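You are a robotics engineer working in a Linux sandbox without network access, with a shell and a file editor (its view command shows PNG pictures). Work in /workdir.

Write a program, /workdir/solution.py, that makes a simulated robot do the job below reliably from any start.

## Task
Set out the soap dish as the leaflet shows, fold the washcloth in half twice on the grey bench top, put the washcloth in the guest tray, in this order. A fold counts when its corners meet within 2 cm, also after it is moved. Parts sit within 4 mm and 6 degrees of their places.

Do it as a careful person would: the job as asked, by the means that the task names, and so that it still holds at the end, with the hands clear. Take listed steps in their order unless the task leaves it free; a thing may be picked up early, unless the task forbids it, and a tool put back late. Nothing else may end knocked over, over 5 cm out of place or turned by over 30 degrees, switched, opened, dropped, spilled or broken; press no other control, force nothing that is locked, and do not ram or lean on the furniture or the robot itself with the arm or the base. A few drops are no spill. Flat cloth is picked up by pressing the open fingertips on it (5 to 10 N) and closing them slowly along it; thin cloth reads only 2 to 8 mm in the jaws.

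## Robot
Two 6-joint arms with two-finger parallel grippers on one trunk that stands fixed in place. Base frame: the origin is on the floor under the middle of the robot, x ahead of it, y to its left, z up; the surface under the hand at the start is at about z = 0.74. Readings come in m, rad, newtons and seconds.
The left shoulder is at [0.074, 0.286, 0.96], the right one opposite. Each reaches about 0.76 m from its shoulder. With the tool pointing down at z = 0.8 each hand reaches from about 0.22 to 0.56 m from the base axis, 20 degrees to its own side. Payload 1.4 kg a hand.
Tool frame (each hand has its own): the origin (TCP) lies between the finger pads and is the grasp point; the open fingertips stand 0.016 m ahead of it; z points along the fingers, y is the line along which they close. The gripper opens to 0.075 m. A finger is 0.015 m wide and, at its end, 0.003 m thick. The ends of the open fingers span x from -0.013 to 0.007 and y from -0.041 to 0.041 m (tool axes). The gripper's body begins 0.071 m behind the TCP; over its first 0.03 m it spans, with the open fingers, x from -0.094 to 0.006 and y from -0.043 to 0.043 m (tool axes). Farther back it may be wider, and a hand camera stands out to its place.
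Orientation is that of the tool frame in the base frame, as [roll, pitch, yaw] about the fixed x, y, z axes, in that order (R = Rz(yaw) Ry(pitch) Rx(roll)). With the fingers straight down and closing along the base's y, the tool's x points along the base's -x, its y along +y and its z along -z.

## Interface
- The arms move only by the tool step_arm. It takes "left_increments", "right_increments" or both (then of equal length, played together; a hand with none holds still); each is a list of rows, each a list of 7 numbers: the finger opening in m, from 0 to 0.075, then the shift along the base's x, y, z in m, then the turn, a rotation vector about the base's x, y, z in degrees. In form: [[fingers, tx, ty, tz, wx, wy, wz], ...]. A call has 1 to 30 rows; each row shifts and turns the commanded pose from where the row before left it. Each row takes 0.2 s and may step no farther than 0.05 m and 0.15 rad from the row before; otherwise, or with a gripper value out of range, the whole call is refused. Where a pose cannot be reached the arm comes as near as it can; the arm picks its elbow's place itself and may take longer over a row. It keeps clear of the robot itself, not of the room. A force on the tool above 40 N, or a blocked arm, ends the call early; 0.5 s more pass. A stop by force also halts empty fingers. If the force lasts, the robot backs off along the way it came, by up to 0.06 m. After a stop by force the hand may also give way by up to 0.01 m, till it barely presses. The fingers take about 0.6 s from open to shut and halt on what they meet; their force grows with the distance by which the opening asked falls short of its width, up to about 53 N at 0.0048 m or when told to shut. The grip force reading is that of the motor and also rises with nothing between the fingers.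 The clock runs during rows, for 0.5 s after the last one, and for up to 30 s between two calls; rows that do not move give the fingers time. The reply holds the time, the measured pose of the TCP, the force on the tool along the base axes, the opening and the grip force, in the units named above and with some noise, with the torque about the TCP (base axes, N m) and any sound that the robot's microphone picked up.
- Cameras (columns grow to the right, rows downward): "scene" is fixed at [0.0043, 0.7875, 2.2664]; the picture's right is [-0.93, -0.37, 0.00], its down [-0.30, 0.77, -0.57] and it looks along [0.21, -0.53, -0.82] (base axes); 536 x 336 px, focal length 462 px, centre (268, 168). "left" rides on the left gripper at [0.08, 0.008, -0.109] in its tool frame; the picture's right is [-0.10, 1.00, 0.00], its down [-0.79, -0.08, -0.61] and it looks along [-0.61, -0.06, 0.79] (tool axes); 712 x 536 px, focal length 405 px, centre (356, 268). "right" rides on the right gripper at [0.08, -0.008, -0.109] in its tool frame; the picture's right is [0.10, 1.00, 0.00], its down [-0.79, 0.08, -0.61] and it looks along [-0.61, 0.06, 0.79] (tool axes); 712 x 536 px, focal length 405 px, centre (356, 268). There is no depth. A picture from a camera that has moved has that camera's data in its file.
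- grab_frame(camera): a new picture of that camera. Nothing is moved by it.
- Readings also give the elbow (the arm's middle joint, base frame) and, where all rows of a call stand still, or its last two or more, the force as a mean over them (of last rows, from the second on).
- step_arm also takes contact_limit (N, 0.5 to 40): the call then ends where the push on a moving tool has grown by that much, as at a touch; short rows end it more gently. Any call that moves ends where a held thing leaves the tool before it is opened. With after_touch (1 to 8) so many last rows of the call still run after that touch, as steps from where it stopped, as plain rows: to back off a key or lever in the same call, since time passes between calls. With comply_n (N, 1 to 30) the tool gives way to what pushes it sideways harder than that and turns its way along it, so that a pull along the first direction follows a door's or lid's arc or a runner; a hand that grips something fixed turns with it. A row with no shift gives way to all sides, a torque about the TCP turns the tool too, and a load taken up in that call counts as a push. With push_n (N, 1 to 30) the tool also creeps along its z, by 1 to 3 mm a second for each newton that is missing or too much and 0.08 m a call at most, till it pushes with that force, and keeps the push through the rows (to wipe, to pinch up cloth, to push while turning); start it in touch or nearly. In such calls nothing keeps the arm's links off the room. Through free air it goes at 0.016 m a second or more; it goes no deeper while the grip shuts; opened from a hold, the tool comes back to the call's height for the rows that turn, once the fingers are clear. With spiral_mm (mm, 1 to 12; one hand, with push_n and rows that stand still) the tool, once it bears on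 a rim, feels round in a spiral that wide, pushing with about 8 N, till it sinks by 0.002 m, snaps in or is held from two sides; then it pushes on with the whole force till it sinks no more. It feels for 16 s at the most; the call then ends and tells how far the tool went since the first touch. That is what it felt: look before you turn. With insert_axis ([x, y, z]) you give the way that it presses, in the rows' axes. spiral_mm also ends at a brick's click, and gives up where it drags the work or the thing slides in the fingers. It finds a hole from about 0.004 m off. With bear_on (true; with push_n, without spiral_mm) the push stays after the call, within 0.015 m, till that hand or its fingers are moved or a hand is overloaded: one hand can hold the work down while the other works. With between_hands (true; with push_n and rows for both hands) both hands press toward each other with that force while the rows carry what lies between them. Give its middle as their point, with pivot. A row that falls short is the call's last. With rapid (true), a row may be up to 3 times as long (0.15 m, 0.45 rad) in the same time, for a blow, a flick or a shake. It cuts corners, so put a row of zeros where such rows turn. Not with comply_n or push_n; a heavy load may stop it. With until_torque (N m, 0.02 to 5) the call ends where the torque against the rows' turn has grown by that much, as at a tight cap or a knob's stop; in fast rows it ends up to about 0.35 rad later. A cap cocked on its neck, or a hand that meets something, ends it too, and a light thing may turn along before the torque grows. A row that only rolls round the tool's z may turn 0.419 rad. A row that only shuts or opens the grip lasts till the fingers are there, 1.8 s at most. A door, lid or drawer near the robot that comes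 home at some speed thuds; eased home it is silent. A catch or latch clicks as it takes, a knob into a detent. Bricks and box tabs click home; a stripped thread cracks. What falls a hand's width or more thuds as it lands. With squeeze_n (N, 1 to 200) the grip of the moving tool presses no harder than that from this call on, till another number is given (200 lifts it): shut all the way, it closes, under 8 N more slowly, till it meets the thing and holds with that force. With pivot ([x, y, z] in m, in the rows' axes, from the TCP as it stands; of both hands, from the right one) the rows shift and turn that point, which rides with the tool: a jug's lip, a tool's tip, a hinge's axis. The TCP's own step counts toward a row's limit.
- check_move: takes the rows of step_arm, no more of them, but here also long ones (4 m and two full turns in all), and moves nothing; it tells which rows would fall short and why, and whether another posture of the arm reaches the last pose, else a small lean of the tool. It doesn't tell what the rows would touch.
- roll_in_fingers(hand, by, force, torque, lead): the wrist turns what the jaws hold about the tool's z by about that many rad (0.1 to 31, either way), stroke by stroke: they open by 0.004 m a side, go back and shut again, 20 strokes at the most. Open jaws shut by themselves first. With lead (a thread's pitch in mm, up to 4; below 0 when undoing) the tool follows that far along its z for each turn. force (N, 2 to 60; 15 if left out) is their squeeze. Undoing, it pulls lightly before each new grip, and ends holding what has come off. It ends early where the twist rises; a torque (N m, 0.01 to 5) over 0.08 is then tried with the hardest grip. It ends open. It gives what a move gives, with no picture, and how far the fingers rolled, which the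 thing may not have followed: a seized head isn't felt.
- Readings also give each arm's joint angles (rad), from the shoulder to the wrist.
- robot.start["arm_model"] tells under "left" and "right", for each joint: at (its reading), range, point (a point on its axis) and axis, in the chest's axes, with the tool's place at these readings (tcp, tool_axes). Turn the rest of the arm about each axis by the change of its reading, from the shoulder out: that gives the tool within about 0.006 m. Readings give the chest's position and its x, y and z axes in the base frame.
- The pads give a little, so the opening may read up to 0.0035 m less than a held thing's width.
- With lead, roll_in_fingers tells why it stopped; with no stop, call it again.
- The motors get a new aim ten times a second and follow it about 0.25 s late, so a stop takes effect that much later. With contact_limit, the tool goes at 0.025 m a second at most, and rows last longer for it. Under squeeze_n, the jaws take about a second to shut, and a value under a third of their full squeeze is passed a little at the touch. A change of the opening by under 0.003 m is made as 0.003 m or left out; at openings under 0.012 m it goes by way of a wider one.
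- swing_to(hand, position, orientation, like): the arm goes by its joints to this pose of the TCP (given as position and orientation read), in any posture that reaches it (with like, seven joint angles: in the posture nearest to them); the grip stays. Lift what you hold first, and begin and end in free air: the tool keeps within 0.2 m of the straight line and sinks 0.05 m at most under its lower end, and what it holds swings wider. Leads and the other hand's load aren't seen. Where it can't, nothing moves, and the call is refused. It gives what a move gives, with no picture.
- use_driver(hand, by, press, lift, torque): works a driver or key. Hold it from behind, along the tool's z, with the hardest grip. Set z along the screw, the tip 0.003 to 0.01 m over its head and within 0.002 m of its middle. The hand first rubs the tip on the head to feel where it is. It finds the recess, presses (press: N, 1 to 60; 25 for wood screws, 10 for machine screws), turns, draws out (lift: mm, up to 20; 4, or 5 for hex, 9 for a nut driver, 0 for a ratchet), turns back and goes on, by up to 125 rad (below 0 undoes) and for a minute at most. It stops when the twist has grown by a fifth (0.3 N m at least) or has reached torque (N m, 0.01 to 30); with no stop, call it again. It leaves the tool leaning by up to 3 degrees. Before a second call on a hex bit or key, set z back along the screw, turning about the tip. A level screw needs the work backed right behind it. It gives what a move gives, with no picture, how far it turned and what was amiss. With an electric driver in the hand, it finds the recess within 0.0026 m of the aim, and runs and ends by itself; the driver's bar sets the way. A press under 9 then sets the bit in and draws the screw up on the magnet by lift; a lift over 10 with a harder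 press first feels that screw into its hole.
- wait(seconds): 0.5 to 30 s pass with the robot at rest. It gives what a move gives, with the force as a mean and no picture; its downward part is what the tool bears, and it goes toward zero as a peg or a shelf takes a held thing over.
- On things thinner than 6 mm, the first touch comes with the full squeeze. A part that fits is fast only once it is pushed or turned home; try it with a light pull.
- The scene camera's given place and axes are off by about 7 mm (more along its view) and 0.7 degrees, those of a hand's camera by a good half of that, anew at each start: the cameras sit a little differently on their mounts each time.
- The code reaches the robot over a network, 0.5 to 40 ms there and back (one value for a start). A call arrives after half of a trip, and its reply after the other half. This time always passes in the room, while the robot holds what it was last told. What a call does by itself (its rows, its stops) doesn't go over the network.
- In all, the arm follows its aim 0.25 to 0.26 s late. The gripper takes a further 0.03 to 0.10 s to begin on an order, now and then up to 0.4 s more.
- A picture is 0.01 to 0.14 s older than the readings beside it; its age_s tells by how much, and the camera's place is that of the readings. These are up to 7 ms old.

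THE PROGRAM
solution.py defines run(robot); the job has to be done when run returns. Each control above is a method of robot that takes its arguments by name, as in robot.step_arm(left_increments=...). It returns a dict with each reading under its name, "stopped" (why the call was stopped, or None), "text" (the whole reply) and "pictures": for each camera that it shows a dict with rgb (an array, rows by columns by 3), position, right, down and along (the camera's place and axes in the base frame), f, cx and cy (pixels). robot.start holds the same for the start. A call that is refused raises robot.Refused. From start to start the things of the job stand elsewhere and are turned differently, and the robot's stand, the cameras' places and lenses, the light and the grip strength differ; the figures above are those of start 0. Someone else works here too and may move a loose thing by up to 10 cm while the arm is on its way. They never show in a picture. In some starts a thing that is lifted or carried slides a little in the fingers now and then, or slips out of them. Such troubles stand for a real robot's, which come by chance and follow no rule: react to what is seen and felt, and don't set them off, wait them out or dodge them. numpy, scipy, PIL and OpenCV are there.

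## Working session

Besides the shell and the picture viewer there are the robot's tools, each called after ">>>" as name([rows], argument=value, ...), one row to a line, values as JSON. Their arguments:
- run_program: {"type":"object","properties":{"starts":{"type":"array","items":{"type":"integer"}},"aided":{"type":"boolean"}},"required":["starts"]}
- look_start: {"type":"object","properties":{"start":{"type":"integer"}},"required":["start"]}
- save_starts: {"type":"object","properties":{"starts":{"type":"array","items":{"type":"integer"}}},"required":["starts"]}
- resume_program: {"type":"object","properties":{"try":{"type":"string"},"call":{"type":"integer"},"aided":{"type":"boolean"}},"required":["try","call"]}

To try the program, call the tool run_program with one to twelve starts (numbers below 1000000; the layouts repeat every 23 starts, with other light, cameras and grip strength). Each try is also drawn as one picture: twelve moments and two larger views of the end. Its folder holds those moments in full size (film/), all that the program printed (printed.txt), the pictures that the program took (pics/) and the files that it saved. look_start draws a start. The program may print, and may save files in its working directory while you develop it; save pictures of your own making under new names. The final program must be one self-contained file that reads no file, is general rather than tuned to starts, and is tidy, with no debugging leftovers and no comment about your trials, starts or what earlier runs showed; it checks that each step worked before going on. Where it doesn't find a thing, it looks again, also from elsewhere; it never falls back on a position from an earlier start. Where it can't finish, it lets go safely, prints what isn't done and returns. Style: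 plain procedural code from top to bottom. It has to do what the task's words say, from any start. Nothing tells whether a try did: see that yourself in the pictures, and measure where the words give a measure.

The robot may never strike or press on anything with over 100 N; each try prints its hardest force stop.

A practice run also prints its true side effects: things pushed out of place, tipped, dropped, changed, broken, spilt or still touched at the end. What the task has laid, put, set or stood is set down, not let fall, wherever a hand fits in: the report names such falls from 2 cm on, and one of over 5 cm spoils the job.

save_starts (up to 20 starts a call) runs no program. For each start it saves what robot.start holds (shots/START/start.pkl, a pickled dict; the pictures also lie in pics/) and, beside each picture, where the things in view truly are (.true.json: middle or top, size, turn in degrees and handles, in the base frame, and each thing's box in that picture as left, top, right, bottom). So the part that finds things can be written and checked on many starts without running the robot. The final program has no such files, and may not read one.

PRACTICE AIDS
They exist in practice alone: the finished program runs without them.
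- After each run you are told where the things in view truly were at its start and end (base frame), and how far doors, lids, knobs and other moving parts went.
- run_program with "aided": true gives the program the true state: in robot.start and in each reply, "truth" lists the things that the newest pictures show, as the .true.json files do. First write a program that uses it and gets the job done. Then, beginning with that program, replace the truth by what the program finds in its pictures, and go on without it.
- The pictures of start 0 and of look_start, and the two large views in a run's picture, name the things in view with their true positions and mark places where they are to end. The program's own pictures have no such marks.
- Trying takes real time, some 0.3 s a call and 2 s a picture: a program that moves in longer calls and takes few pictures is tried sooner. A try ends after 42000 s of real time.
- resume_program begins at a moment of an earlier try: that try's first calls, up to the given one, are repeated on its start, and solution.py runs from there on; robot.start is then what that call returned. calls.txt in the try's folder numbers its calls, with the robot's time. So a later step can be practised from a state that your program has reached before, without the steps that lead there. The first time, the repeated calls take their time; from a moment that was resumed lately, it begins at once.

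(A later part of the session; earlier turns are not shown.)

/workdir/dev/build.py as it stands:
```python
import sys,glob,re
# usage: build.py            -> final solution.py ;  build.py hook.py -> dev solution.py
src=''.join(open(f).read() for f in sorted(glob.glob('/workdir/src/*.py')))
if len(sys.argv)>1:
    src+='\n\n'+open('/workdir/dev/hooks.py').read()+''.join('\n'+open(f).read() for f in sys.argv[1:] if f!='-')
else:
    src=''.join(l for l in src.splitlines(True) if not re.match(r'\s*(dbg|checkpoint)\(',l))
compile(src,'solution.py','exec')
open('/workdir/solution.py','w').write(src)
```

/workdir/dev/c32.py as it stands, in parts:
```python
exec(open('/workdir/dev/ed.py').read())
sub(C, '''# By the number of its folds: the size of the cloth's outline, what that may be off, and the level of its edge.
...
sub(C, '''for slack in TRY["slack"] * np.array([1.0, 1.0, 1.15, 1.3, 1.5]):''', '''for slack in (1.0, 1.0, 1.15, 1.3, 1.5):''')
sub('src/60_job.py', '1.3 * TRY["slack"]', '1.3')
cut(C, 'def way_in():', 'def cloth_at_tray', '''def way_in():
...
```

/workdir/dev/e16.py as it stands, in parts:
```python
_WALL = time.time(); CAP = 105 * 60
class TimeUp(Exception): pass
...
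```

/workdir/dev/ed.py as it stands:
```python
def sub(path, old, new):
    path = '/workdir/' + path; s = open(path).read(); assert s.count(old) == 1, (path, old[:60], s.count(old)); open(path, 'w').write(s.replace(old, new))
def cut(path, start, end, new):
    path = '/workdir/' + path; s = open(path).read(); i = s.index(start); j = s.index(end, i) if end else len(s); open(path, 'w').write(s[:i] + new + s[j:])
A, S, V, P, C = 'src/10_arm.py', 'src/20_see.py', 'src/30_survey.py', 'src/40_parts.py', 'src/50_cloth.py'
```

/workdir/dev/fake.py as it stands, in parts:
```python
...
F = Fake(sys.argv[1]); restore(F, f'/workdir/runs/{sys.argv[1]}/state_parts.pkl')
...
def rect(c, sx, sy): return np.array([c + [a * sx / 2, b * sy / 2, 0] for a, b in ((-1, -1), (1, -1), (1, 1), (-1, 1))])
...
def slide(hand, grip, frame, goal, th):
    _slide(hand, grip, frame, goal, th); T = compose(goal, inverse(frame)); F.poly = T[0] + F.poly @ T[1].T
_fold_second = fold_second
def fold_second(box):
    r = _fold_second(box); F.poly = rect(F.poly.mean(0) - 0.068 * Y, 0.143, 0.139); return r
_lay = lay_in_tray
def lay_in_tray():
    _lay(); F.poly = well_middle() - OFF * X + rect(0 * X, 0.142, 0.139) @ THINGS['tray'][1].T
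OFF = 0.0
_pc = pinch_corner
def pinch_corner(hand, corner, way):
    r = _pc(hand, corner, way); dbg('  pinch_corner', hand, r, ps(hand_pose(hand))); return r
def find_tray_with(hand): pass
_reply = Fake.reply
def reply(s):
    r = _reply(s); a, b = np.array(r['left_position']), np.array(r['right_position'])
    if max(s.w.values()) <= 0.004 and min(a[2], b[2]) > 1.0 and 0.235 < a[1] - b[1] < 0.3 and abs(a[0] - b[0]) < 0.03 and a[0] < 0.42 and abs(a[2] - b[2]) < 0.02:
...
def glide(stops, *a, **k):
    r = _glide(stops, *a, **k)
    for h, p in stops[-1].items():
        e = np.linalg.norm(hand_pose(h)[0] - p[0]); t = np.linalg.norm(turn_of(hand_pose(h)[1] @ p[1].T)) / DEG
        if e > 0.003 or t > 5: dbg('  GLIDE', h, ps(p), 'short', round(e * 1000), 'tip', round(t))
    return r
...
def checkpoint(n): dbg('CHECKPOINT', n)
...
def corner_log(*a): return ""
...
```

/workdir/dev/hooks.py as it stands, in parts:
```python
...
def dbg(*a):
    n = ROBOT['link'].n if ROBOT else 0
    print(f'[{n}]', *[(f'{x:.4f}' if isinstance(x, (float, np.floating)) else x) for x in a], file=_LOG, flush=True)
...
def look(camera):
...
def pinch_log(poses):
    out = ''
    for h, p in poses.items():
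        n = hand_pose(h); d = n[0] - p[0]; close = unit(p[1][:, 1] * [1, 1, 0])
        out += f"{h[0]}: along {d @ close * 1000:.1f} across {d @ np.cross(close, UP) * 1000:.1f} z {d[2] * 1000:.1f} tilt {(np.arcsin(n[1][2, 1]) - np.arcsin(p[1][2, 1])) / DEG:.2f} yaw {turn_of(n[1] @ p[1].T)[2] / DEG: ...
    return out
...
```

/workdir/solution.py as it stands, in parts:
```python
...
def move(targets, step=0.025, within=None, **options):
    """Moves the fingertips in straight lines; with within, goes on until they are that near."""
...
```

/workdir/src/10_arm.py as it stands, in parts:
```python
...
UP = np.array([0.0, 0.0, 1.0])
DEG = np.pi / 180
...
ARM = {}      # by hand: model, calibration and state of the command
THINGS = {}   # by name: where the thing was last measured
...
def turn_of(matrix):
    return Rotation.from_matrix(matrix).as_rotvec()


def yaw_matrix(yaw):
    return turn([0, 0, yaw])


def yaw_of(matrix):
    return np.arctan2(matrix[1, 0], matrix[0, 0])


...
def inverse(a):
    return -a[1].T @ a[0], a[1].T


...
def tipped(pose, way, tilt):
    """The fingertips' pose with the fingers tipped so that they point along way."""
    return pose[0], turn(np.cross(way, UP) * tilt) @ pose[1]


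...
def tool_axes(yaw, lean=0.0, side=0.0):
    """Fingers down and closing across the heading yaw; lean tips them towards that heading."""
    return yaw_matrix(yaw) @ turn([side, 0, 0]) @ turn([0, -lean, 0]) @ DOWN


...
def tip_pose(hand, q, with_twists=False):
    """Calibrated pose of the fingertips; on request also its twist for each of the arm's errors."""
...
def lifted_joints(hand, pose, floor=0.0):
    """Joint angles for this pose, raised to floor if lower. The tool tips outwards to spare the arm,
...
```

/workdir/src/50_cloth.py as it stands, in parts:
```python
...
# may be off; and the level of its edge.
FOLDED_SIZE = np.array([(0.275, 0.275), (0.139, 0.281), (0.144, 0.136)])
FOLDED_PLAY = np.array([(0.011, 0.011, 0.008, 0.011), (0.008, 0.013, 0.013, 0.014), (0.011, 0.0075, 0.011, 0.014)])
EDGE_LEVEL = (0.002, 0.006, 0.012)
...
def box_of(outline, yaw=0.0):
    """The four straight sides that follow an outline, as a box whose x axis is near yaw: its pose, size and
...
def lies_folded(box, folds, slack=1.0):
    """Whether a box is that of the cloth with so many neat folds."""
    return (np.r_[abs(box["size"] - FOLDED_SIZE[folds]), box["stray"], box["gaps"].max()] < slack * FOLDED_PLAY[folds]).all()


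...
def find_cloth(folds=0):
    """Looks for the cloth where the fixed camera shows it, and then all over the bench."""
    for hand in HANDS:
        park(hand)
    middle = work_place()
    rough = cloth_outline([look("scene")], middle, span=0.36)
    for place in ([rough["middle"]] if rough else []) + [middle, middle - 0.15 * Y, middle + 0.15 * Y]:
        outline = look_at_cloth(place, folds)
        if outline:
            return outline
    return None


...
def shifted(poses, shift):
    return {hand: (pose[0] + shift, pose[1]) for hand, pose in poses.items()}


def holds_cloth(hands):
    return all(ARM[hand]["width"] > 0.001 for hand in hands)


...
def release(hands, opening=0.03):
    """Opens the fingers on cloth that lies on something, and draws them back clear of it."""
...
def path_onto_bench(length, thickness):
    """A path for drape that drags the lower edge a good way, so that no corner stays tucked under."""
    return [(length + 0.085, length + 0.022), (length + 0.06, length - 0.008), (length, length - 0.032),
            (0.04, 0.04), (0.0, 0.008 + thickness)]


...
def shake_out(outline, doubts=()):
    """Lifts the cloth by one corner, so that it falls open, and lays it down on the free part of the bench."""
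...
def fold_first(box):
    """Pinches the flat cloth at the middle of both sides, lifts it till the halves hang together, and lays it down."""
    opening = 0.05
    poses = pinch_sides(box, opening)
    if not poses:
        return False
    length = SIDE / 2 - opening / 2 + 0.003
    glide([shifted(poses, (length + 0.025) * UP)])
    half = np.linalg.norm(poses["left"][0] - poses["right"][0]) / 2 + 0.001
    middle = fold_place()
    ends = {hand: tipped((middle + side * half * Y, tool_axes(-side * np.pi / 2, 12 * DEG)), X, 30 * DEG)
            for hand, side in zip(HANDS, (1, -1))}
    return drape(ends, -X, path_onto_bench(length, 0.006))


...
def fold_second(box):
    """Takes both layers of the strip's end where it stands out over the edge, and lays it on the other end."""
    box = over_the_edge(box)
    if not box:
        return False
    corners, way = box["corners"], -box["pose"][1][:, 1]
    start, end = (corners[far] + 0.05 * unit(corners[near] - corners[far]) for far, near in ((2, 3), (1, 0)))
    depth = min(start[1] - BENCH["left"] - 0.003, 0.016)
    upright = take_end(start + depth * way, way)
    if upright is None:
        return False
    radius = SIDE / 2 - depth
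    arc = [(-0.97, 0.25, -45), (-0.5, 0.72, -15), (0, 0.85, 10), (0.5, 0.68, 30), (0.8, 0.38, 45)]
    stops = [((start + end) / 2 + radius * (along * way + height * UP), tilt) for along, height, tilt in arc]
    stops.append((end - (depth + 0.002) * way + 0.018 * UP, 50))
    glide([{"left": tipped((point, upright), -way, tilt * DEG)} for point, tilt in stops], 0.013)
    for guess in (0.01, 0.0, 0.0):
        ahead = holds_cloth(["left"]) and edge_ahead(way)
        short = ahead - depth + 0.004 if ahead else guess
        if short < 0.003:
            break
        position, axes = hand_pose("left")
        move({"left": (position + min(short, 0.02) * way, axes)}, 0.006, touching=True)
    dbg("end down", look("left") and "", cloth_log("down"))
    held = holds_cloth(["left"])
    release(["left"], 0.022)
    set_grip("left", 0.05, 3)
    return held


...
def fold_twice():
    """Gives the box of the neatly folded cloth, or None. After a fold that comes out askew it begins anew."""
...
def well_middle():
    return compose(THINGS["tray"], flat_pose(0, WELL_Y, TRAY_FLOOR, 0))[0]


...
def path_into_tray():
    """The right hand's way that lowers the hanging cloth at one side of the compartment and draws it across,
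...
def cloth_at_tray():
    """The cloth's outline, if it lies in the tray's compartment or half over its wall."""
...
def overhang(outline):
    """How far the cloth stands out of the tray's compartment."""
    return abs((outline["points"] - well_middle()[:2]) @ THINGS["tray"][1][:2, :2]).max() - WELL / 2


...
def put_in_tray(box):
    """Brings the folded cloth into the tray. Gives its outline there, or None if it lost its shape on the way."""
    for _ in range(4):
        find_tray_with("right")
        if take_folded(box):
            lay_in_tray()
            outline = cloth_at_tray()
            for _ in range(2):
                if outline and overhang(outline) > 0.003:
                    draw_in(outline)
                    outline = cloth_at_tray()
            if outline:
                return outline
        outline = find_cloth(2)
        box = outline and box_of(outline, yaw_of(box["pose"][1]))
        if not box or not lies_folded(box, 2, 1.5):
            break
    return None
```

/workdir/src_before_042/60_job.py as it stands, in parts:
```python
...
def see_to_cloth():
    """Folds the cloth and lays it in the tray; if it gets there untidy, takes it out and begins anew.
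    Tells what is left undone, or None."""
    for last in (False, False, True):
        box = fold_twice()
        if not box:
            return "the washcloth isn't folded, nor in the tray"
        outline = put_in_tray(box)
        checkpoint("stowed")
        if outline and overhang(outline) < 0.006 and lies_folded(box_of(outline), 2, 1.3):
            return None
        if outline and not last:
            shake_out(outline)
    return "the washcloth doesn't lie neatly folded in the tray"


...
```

```bash
cd /workdir; sed -n '/CHECKPOINT parts/,$p' runs/041_start80/dbg.txt | grep -E "BOX|CLOTH (look|draped|hanging|pinched|grip)|CHECK|box near" | cut -c1-235 | tail -24; echo; grep -h "BOX 1" runs/032_start*/dbg.txt runs/041_start*/dbg.txt | sed 's/corners.*\]\]//' | cut -c1-120 | head -40
```

```text
[542] BOX 0 (0.4525 -0.0203 0.7400 | -26.4) size [212. 162.] stray 32 gaps [14. 17. 31.  9.] corners [[305, -29], [540, -162], [546, 12], [419, 98]] 0.4413 
[575] CLOTH hanging [[632, 181, 60], [632, -93, 30], [615, -102, 275], [619, 143, 276]] d03 220 d12 246 d01 276 d23 245 d02 356 d13 341 open 0.1200 top 0.3010 w [0.0042, 0.0023] t 806.4000
[578] CLOTH draped [[577, 172, 3], [576, -107, 4], [325, -104, 8], [328, 147, 3]] d03 250 d12 251 d01 279 d23 251 d02 374 d13 355 open 0.9400 top 0.0300 w [0.0044, 0.0023] t 814.6000
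[591] CLOTH look 0 [[578, 172, 3], [576, -107, 4], [304, -101, 3], [308, 169, 4]] d03 270 d12 272 d01 279 d23 270 d02 387 d13 385 open 0.9900 top 0.0100 w [0.0, 0.0] t 843.8000
[591] BOX 0 (0.4386 0.0299 0.7400 | -0.2) size [273. 275.] stray 5 gaps [0. 4. 3. 1.] corners [[300, -106], [575, -109], [575, 169], [304, 166]] 1.0138 
[592] CHECKPOINT flat call 592 cpu 41.7443
[595] box near (0.4399 0.0246 0.7400 | 1.4) size [276. 280.] stray 6 gaps [50. 70.  3.  7.] corners [[312, -117], [578, -114], [578, 167], [291, 162]]
[598] box near (0.4420 0.0317 0.7400 | -0.8) size [276. 283.] stray 5 gaps [ 6.  4. 75. 55.] corners [[297, -107], [576, -112], [583, 178], [311, 168]]
[605] CLOTH pinched [[556, 171, 3], [560, -107, 4], [329, -108, 3], [328, 168, 4]] d03 228 d12 231 d01 278 d23 276 d02 360 d13 360 open 0.8800 top 0.0190 w [0.0036, 0.0039] t 867.1000
[610] CLOTH hanging [[521, 164, 17], [550, -110, 5], [513, -112, 4], [512, 162, 3]] d03 17 d12 37 d01 276 d23 274 d02 276 d13 275 open 0.1900 top 0.1370 w [0.0034, 0.0039] t 872.2000
[612] CLOTH draped [[465, 166, 3], [470, -112, 3], [414, -112, 3], [408, 160, 3]] d03 57 d12 56 d01 278 d23 272 d02 283 d13 279 open 0.4800 top 0.0240 w [0.0034, 0.0039] t 876.6000
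[626] CLOTH look 1 [[466, 165, 3], [470, -112, 3], [414, -112, 3], [409, 160, 3]] d03 57 d12 56 d01 277 d23 272 d02 282 d13 279 open 0.5100 top 0.0170 w [0.0, 0.0] t 908.8000
[626] BOX 1 (0.3981 0.0235 0.7400 | 0.9) size [133. 279.] stray 8 gaps [5. 4. 4. 3.] corners [[332, -119], [466, -113], [463, 163], [331, 162]] 0.5044 
[627] CHECKPOINT half call 627 cpu 43.1574
[631] box near (0.3967 0.0221 0.7400 | 0.8) size [136. 287.] stray 5 gaps [1. 7. 7. 0.] corners [[329, -123], [465, -120], [464, 168], [329, 163]]
[642] box near (0.4101 0.1327 0.7400 | -0.1) size [135. 286.] stray 6 gaps [0. 6. 8. 1.] corners [[341, -11], [475, -10], [481, 276], [344, 276]]
[650] CLOTH gripped [[481, 275, 4], [482, 0, 3], [426, -1, 3], [424, 263, 9]] d03 58 d12 56 d01 275 d23 264 d02 281 d13 269 open 0.4900 top 0.0180 w [0.007, 0.0] t 961.7000
[666] CLOTH look 2 [[461, 293, -737], [527, 302, -729], [539, 338, -737], [427, 319, -694]] d03 61 d12 39 d01 67 d23 121 d02 90 d13 107 open 0.2500 top -0.6770 w [0.0, 0.0] t 995.8000
[666] BOX 2 None None 
[675] CLOTH look 2 [[461, 293, -737], [527, 302, -729], [539, 338, -737], [427, 319, -694]] d03 61 d12 39 d01 67 d23 121 d02 90 d13 107 open 0.2500 top -0.6770 w [0.0, 0.0] t 1018.9000
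[675] BOX 2 None None 
[684] CLOTH look 2 [[461, 293, -737], [527, 302, -729], [539, 338, -737], [427, 319, -694]] d03 61 d12 39 d01 67 d23 121 d02 90 d13 107 open 0.2500 top -0.6770 w [0.0, 0.0] t 1040.1000
[684] BOX 2 None None 
[685] CHECKPOINT quarter call 685 cpu 45.2036

[785] BOX 1 (0.3694 0.0349 0.7400 | -2.0) size [139. 283.] stray 5 gaps [1. 4. 5. 2.]  0.5329 
[411] BOX 1 (0.3912 0.0229 0.7400 | 1.6) size [139. 281.] stray 8 gaps [1. 8. 6. 2.]  0.5275 
[486] BOX 1 (0.3924 0.0459 0.7400 | -0.2) size [141. 279.] stray 6 gaps [1. 4. 5. 4.]  0.5316 
[667] BOX 1 (0.3789 0.0167 0.7400 | -0.7) size [138. 282.] stray 9 gaps [3. 2. 4. 3.]  0.5254 
[493] BOX 1 (0.3971 0.0524 0.7400 | 1.8) size [140. 277.] stray 6 gaps [1. 4. 4. 0.]  0.5256 
[784] BOX 1 (0.4000 0.0514 0.7400 | 0.8) size [139. 279.] stray 4 gaps [1. 3. 5. 4.]  0.5218 
[401] BOX 1 (0.3868 0.1654 0.7400 | -0.5) size [139. 282.] stray 5 gaps [4. 6. 8. 1.]  0.5275 
[429] BOX 1 (0.3722 0.1154 0.7400 | 0.2) size [141. 278.] stray 4 gaps [7. 4. 4. 0.]  0.5282 
[445] BOX 1 (0.3690 0.0238 0.7400 | 2.0) size [141. 281.] stray 5 gaps [4. 6. 4. 1.]  0.5328 
[508] BOX 1 (0.3771 0.0262 0.7400 | 2.8) size [140. 283.] stray 4 gaps [1. 5. 5. 4.]  0.5328 
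[438] BOX 1 (0.3709 0.0333 0.7400 | 0.9) size [140. 284.] stray 6 gaps [7. 7. 2. 4.]  0.5312 
[428] BOX 1 (0.3735 0.0945 0.7400 | 0.5) size [141. 281.] stray 6 gaps [1. 4. 4. 2.]  0.5355 
[504] BOX 1 (0.4000 0.0174 0.7400 | -3.0) size [141. 282.] stray 6 gaps [3. 5. 5. 3.]  0.5371 
[425] BOX 1 (0.3999 0.0237 0.7400 | 2.1) size [140. 279.] stray 10 gaps [3. 5. 3. 1.]  0.5274 
[397] BOX 1 (0.4023 0.1342 0.7400 | 1.6) size [140. 277.] stray 5 gaps [1. 7. 5. 2.]  0.5226 
[459] BOX 1 (0.4010 0.0671 0.7400 | 0.6) size [140. 279.] stray 6 gaps [2. 6. 2. 2.]  0.5297 
[449] BOX 1 (0.4001 0.0238 0.7400 | 0.1) size [141. 280.] stray 4 gaps [1. 5. 3. 2.]  0.5307 
[664] BOX 1 (0.3982 0.0213 0.7400 | -0.1) size [139. 278.] stray 5 gaps [0. 4. 5. 1.]  0.5245 
[434] BOX 1 (0.3983 0.0230 0.7400 | 0.1) size [141. 279.] stray 5 gaps [1. 5. 5. 3.]  0.5312 
[626] BOX 1 (0.3981 0.0235 0.7400 | 0.9) size [133. 279.] stray 8 gaps [5. 4. 4. 3.]  0.5044 
[479] BOX 1 (0.4010 0.0474 0.7400 | -0.9) size [137. 280.] stray 12 gaps [ 7. 14.  4.  1.]  0.5180 
[618] BOX 1 (0.3976 0.0439 0.7400 | -0.0) size [139. 282.] stray 4 gaps [4. 4. 5. 3.]  0.5314 
[492] BOX 1 (0.4020 0.1094 0.7400 | -0.8) size [137. 280.] stray 6 gaps [2. 6. 8. 5.]  0.5166 
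[511] BOX 1 (0.4026 0.0551 0.7400 | 0.3) size [139. 280.] stray 7 gaps [4. 4. 5. 1.]  0.5234 
[567] BOX 1 (0.3965 0.0298 0.7400 | 0.5) size [137. 285.] stray 6 gaps [3. 7. 7. 1.]  0.5282 
```

```bash
cd /workdir; cat > /tmp/e42b.py <<'E'
exec(open('/workdir/dev/ed.py').read())
sub(C,'(0.139, 0.281), (0.144','(0.140, 0.281), (0.144')
sub(C,'(0.008, 0.013, 0.013, 0.014)','(0.005, 0.013, 0.013, 0.015)')
sub(C,'return [(length + 0.085, length + 0.022), (length + 0.06, length - 0.008),','return [(length + 0.1, length + 0.038), (length + 0.06, length - 0.004),')
sub(C,'glide([shifted(poses, (length + 0.025) * UP)])','glide([shifted(poses, (length + 0.038) * UP)])')
sub(C,'''def lay_in_tray():
    stops = path_into_tray()
    glide(stops[:1], 0.016, rest=3)
    if holds_cloth(["right"]):
        glide(stops[1:], 0.011)
        dbg("laid", pinch_log(stops[-1]), look("right") and "", corner_log("laid"))
        release(["right"], 0.03)
''','''def lay_in_tray():
    """Lays the hanging cloth down in the compartment, and gives its heading there."""
    stops = path_into_tray()
    glide(stops[:1], 0.016, rest=3)
    if holds_cloth(["right"]):
        glide(stops[1:], 0.011)
        dbg("laid", pinch_log(stops[-1]), look("right") and "", corner_log("laid"))
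    release(["right"], 0.03)
    return yaw_of(stops[-1]["right"][1])
''')
sub(C,'''    """Brings the folded cloth into the tray. Gives its outline there, or None if it lost its shape on the way."""''',
'''    """Brings the folded cloth into the tray. Gives its outline and box there, or None if it lost its shape on the way."""''')
sub(C,'''            lay_in_tray()
            outline = cloth_at_tray()''','''            yaw = lay_in_tray()
            outline = cloth_at_tray()''')
sub(C,'''            if outline:
                return outline
        outline = find_cloth(2)''','''            if outline:
                return outline, box_of(outline, yaw)
        outline = find_cloth(2)''')
cut('src/60_job.py','    for last in (False, False, True):','    return "the washcloth doesn','''    for slack, last in ((1.15, False), (1.3, False), (1.4, True)):
        box = fold_twice()
        if not box:
            return "the washcloth isn't folded, nor in the tray"
        stowed = put_in_tray(box)
        checkpoint("stowed")
        if stowed and overhang(stowed[0]) < 0.006 and lies_folded(stowed[1], 2, slack):
            return None
        if stowed and not last:
            shake_out(stowed[0])
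''')
sub('dev/fake.py','''    _lay(); F.poly = well_middle() - OFF * X + rect(0 * X, 0.142, 0.139) @ THINGS['tray'][1].T''','''    y = _lay(); F.poly = well_middle() - OFF * X + rect(0 * X, 0.142, 0.137) @ yaw_matrix(y).T; return y''')
sub('dev/fake.py','0.143, 0.139); return r','0.143, 0.136); return r')
sub('dev/fake.py','(goal, inverse(frame)); F.poly','(goal, inverse(frame)); F.poly')
E
python3 /tmp/e42b.py; python3 dev/build.py - && for r in 032_start61 041_start72; do timeout 280 python3 dev/fake.py $r "SHUT[0]=0.008; print(see_to_cloth())"; grep -E "GLIDE|STAND|WRIST|edge ahead|overhang|end grip|CHECK|under|layers" /tmp/fake_start0/dbg.txt | cut -c1-160 | head -40; done
```

```text
the washcloth doesn't lie neatly folded in the tray
time 898.7000000000015 calls 744 cpu 13.462344085
[351]   GLIDE left (0.3800 0.1539 1.0400 | 90.0) short 0 tip 5
[352]   GLIDE left (0.3800 0.1599 1.0400 | 90.0) short 0 tip 5
[353]   GLIDE left (0.3800 0.1659 1.0400 | 90.0) short 0 tip 5
[354]   GLIDE left (0.3800 0.1719 1.0400 | 90.0) short 0 tip 5
[355]   GLIDE left (0.3800 0.1779 1.0400 | 90.0) short 0 tip 5
[356]   GLIDE left (0.3800 0.1839 1.0400 | 90.0) short 0 tip 5
[357]   GLIDE left (0.3800 0.1899 1.0400 | 90.0) short 0 tip 6
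[360]   GLIDE left (0.5850 0.1899 1.0300 | 90.0) short 0 tip 29
[360]   GLIDE right (0.5850 -0.1499 1.0300 | -90.0) short 0 tip 27
[374] CHECKPOINT flat
[402] CHECKPOINT half
[406] overhang -0.1008 0.2580
[415] overhang 0.0216 0.2580
[415] end grip 55.0000 10.0000
[419] end gripped  
[421]   GLIDE left (0.4191 0.0232 0.7580 | 172.3) short 0 tip 29
[423] edge ahead 0.0200 tips [0.4191 0.0231 0.758 ] 
[426] edge ahead 0.0120 tips [0.4192 0.0151 0.758 ] 
[429]   GLIDE left (0.3876 -0.0228 0.8180 | 177.8) short 0 tip 9
[439] CHECKPOINT quarter
[452] under l: along 0.1 across -0.2 z 0.0 tilt 0.07 yaw 0.0 w 60.0 |  
[454] layers left 0.0080  
[464] layers right 0.0080  
[469]   GLIDE right (0.4048 0.0913 0.9450 | -179.7) short 0 tip 14
[472]   GLIDE right (0.6314 -0.3099 0.9450 | 105.9) short 0 tip 17
[482] CHECKPOINT stowed
[491]   GLIDE right (0.4812 -0.2904 1.0850 | -164.1) short 0 tip 15
[492]   GLIDE right (0.5402 0.1293 1.1100 | -130.0) short 0 tip 57
[505] CHECKPOINT flat
[533] CHECKPOINT half
[537] overhang -0.1008 0.2580
[546] overhang 0.0216 0.2580
[546] end grip 55.0000 10.0000
[550] end gripped  
[552]   GLIDE left (0.4191 0.0232 0.7580 | 172.3) short 0 tip 29
[554] edge ahead 0.0200 tips [0.4191 0.0231 0.758 ] 
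[557] edge ahead 0.0120 tips [0.4192 0.0151 0.758 ] 
[560]   GLIDE left (0.3876 -0.0228 0.8180 | 177.8) short 0 tip 9
[570] CHECKPOINT quarter
[583] under l: along 0.1 across -0.2 z 0.0 tilt 0.07 yaw 0.0 w 60.0 |  
None
time 622.1000000000003 calls 625 cpu 9.883948962
[370]   GLIDE left (0.6260 0.1862 1.0300 | 90.0) short 0 tip 35
[370]   GLIDE right (0.6260 -0.1462 1.0300 | -140.0) short 0 tip 32
[384] CHECKPOINT flat
[412] CHECKPOINT half
[416] overhang -0.1428 0.3000
[425] overhang 0.0215 0.3000
[425] end grip 55.0000 10.0000
[429] end gripped  
[431]   GLIDE left (0.4192 0.0648 0.7580 | 172.2) short 0 tip 19
[433] edge ahead 0.0201 tips [0.4191 0.0648 0.7579] 
[436] edge ahead 0.0121 tips [0.4191 0.0567 0.7579] 
[439]   GLIDE left (0.3939 0.0123 0.8179 | 174.4) short 0 tip 10
[449] CHECKPOINT quarter
[462] under l: along -0.0 across 0.0 z -0.5 tilt 0.00 yaw -0.0 w 60.0 |  
[464] layers left 0.0080  
[474] layers right 0.0080  
[479]   GLIDE right (0.4034 0.1324 0.9450 | 179.9) short 0 tip 21
[493] CHECKPOINT stowed
[502]   GLIDE right (0.3837 -0.2583 1.0850 | -164.6) short 0 tip 9
[503]   GLIDE right (0.5812 0.1293 1.1100 | -130.0) short 0 tip 65
[516] CHECKPOINT flat
[544] CHECKPOINT half
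[548] overhang -0.1428 0.3000
[557] overhang 0.0215 0.3000
[557] end grip 55.0000 10.0000
[561] end gripped  
[563]   GLIDE left (0.4192 0.0648 0.7580 | 172.2) short 0 tip 19
[565] edge ahead 0.0201 tips [0.4191 0.0648 0.7579] 
[568] edge ahead 0.0121 tips [0.4191 0.0567 0.7579] 
[571]   GLIDE left (0.3939 0.0123 0.8179 | 174.4) short 0 tip 10
[581] CHECKPOINT quarter
[594] under l: along -0.0 across 0.0 z -0.5 tilt 0.00 yaw -0.0 w 60.0 |  
[596] layers left 0.0080  
[606] layers right 0.0080  
[611]   GLIDE right (0.4034 0.1324 0.9450 | 179.9) short 0 tip 21
[625] CHECKPOINT stowed
```

```bash
cd /workdir; grep "BOX tray" /tmp/fake_start0/dbg.txt | cut -c1-150; cat > /tmp/t.py <<'E'
for lim in (0.55,0.69):
    ARM['left']['range'][2,0]=lim
    for y in (0.023,0.065,0.11):
      for lean in (10,20,30):
        out=''
        for tilt in (50,40,30):
            p=tipped((np.array([0.419,y,0.758]),tool_axes(0,lean*DEG)),Y,tilt*DEG)
            q=lifted_joints('left',p); t=tip_pose('left',q)
            out+=f"| tilt {tilt} q {q.round(2)} z-axis {t[1][:,2].round(2)} tip {np.linalg.norm(turn_of(t[1]@p[1].T))/DEG:.0f} "
        if lean==10: print(lim,y,lean,out)
E
python3 dev/fake.py 041_start72 "exec(open('/tmp/t.py').read())"; for s in 70 72 76 79 85 87 89; do n=$(grep "CLOTH down" runs/041_start$s/dbg.txt | head -1 | tr -d '[' | cut -d']' -f1); awk -v n=$n '$1<n && $1>n-4' runs/041_start$s/force.txt | tail -1; done
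```

```text
[493] BOX tray (0.4472 -0.2930 0.7400 | 16.0) size [129. 131.] stray 2 gaps [1. 0. 1. 1.] corners [[403, -374], [527, -339], [491, -212], [367, -248]]
[625] BOX tray (0.4472 -0.2930 0.7400 | 16.0) size [129. 131.] stray 2 gaps [1. 0. 1. 1.] corners [[403, -374], [527, -339], [491, -212], [367, -248]]
0.55 0.023 10 | tilt 50 q [0.87 1.22 0.86 1.28 2.31 1.07] z-axis [ 0.44  0.55 -0.71] tip 28 | tilt 40 q [0.83 1.21 0.84 1.27 2.19 0.92] z-axis [ 0.36  0.49 -0.79] tip 17 | tilt 30 q [0.79 1.19 0.85 1.25 2.06 0.81] z-axis [ 0.28  0.41 -0.87] tip 9 
0.55 0.065 10 | tilt 50 q [0.81 1.25 0.86 1.37 2.32 0.99] z-axis [ 0.36  0.63 -0.69] tip 19 | tilt 40 q [0.77 1.22 0.86 1.34 2.19 0.84] z-axis [ 0.28  0.57 -0.78] tip 9 | tilt 30 q [0.72 1.2  0.86 1.32 2.06 0.73] z-axis [ 0.19  0.48 -0.86] tip 1 
0.55 0.11 10 | tilt 50 q [0.74 1.28 0.85 1.45 2.33 0.89] z-axis [ 0.26  0.71 -0.66] tip 9 | tilt 40 q [0.69 1.25 0.87 1.41 2.19 0.74] z-axis [ 0.17  0.63 -0.75] tip 0 | tilt 30 q [0.65 1.06 1.14 1.16 2.07 0.65] z-axis [ 0.17  0.49 -0.85] tip 0 
0.69 0.023 10 | tilt 50 q [0.87 1.22 0.86 1.28 2.31 1.07] z-axis [ 0.44  0.55 -0.71] tip 28 | tilt 40 q [0.83 1.21 0.84 1.27 2.19 0.92] z-axis [ 0.36  0.49 -0.79] tip 17 | tilt 30 q [0.79 1.19 0.85 1.25 2.06 0.81] z-axis [ 0.28  0.41 -0.87] tip 9 
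0.69 0.065 10 | tilt 50 q [0.81 1.25 0.86 1.37 2.32 0.99] z-axis [ 0.36  0.63 -0.69] tip 19 | tilt 40 q [0.77 1.22 0.86 1.34 2.19 0.84] z-axis [ 0.28  0.57 -0.78] tip 9 | tilt 30 q [0.72 1.2  0.86 1.32 2.06 0.73] z-axis [ 0.19  0.48 -0.86] tip 1 
0.69 0.11 10 | tilt 50 q [0.74 1.28 0.85 1.45 2.33 0.89] z-axis [ 0.26  0.71 -0.66] tip 9 | tilt 40 q [0.69 1.25 0.87 1.41 2.19 0.74] z-axis [ 0.17  0.63 -0.75] tip 0 | tilt 30 q [0.65 1.06 1.14 1.16 2.07 0.65] z-axis [ 0.17  0.49 -0.85] tip 0 
time 0 calls 328 cpu 0.766316689
530 922.9 ('l', [-4.0, 5.0, 3.0], [0.92, 1.22, 0.86, 1.26, 2.33, 1.13], 0.0042)
453 722.4 ('l', [-3.0, 5.0, 2.0], [0.83, 1.25, 0.83, 1.4, 2.32, 0.98], 0.0045)
484 827.3 ('l', [-4.0, 6.0, 2.0], [0.75, 1.28, 0.85, 1.5, 2.37, 0.93], 0.006)
461 761.4 ('l', [-2.0, 4.0, 1.0], [0.85, 1.25, 0.83, 1.38, 2.37, 0.96], 0.0056)
517 834.3 ('l', [1.0, 0.0, 2.0], [0.77, 1.27, 0.86, 1.39, 2.37, 0.82], 0.0044)
536 955.4 ('l', [0.0, 1.0, 2.0], [0.82, 1.24, 0.85, 1.33, 2.31, 0.98], 0.0041)
590 1043.5 ('l', [-3.0, 4.0, 2.0], [0.86, 1.25, 0.83, 1.33, 2.31, 0.94], 0.005)
```

```bash
cd /workdir; python3 - <<'E'
exec(open('/workdir/dev/ed.py').read())
sub(C,'move({"left": (position + min(short, 0.02) * way, axes)}, 0.006, touching=True)','glide([{"left": (position + min(short, 0.02) * way, axes)}], 0.006, touching=True)')
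sub('dev/fake.py','rect(0 * X, 0.142, 0.137)','rect(0 * X, 0.152, 0.146)')
sub('dev/e16.py','CAP = 105','CAP = 100')
E
python3 dev/build.py - && timeout 280 python3 dev/fake.py 032_start61 "SHUT[0]=0.008; print(see_to_cloth())"; grep -E "edge ahead|BOX tray" /tmp/fake_start0/dbg.txt | cut -c1-150; cd dev; python3 plancheck.py 0.69 | cut -c1-80; cd ..; python3 dev/build.py dev/e16.py; python3 -c "import ast;ast.parse(open('solution.py').read())"
```

```text
None
time 344.0999999999998 calls 482 cpu 5.716149279
[423] edge ahead 0.0200 tips [0.4191 0.0231 0.758 ] 
[426] edge ahead 0.0129 tips [0.4192 0.0151 0.758 ] 
[482] BOX tray (0.5407 -0.3248 0.7400 | 15.7) size [137. 138.] stray 5 gaps [0. 0. 2. 1.] corners [[494, -409], [625, -373], [589, -239], [455, -277]]
[0, 1, 2, 3, 4, 5, 6, 7, 8, 9, 10, 11, 12, 13, 14, 15, 16, 17, 18, 19, 20, 21, 2
 0 46 l5>r0               r20                 Dl37>r35>r-5         || 
 1 70 l5>r5               Dl31>r35>r5         r30>r5               || 
 2 48 l10>r-15            Dl37>l35>r-15       l-10>r-10            || 
 3 72 l5>r5               Dl31>l35>r5         l5>r5                || 
 4 50 r20                 Dl32b>l5>r5         l5>r5                || 
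 5 74 l5>r5               l30>r5              l5>r5                || 
 6 52 l5>r5               Dl26b>l10>r10       l5>r10               || 
 7 76 l5>r5               l10>r5              l35>r5               || 
 8 77 l5>r5               l15>r5              l5>r5                || 
 9 55 l5>r10              l5>r10              l5>r10               || 
10 79 l5>r5               l30>r5              r35>r5               || 
11 80 r15                 r35>r10             l35>r10              || 
12 58 l5>r5               l20>r5              l5>r10               || 
13 59 r-15                l5>r5               r20                  || 
14 83 l-15>r5             l5>r5               r35>r5               || 
15 61 l5>r5               Dl47>l35>r5         l5>r5                || 
16 85 l5>r5               l5>r5               r15                  || 
17 63 l5>r0               Dr25>l30>r0         l5>r-5               || 
18 87 l5>r5               Dl28b>l5>r5         Dr33>l30>r5          || 
19 65 l5>r5               l20>r5              l35>r5               || 
20 89 l10>r5              r30>r5              l5>r5                || 
21 90 l5>r10              l30>r10             l25>r10              || 
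22 68 Dl15>l5>r5          l20>r5              l5>r5                || 
```

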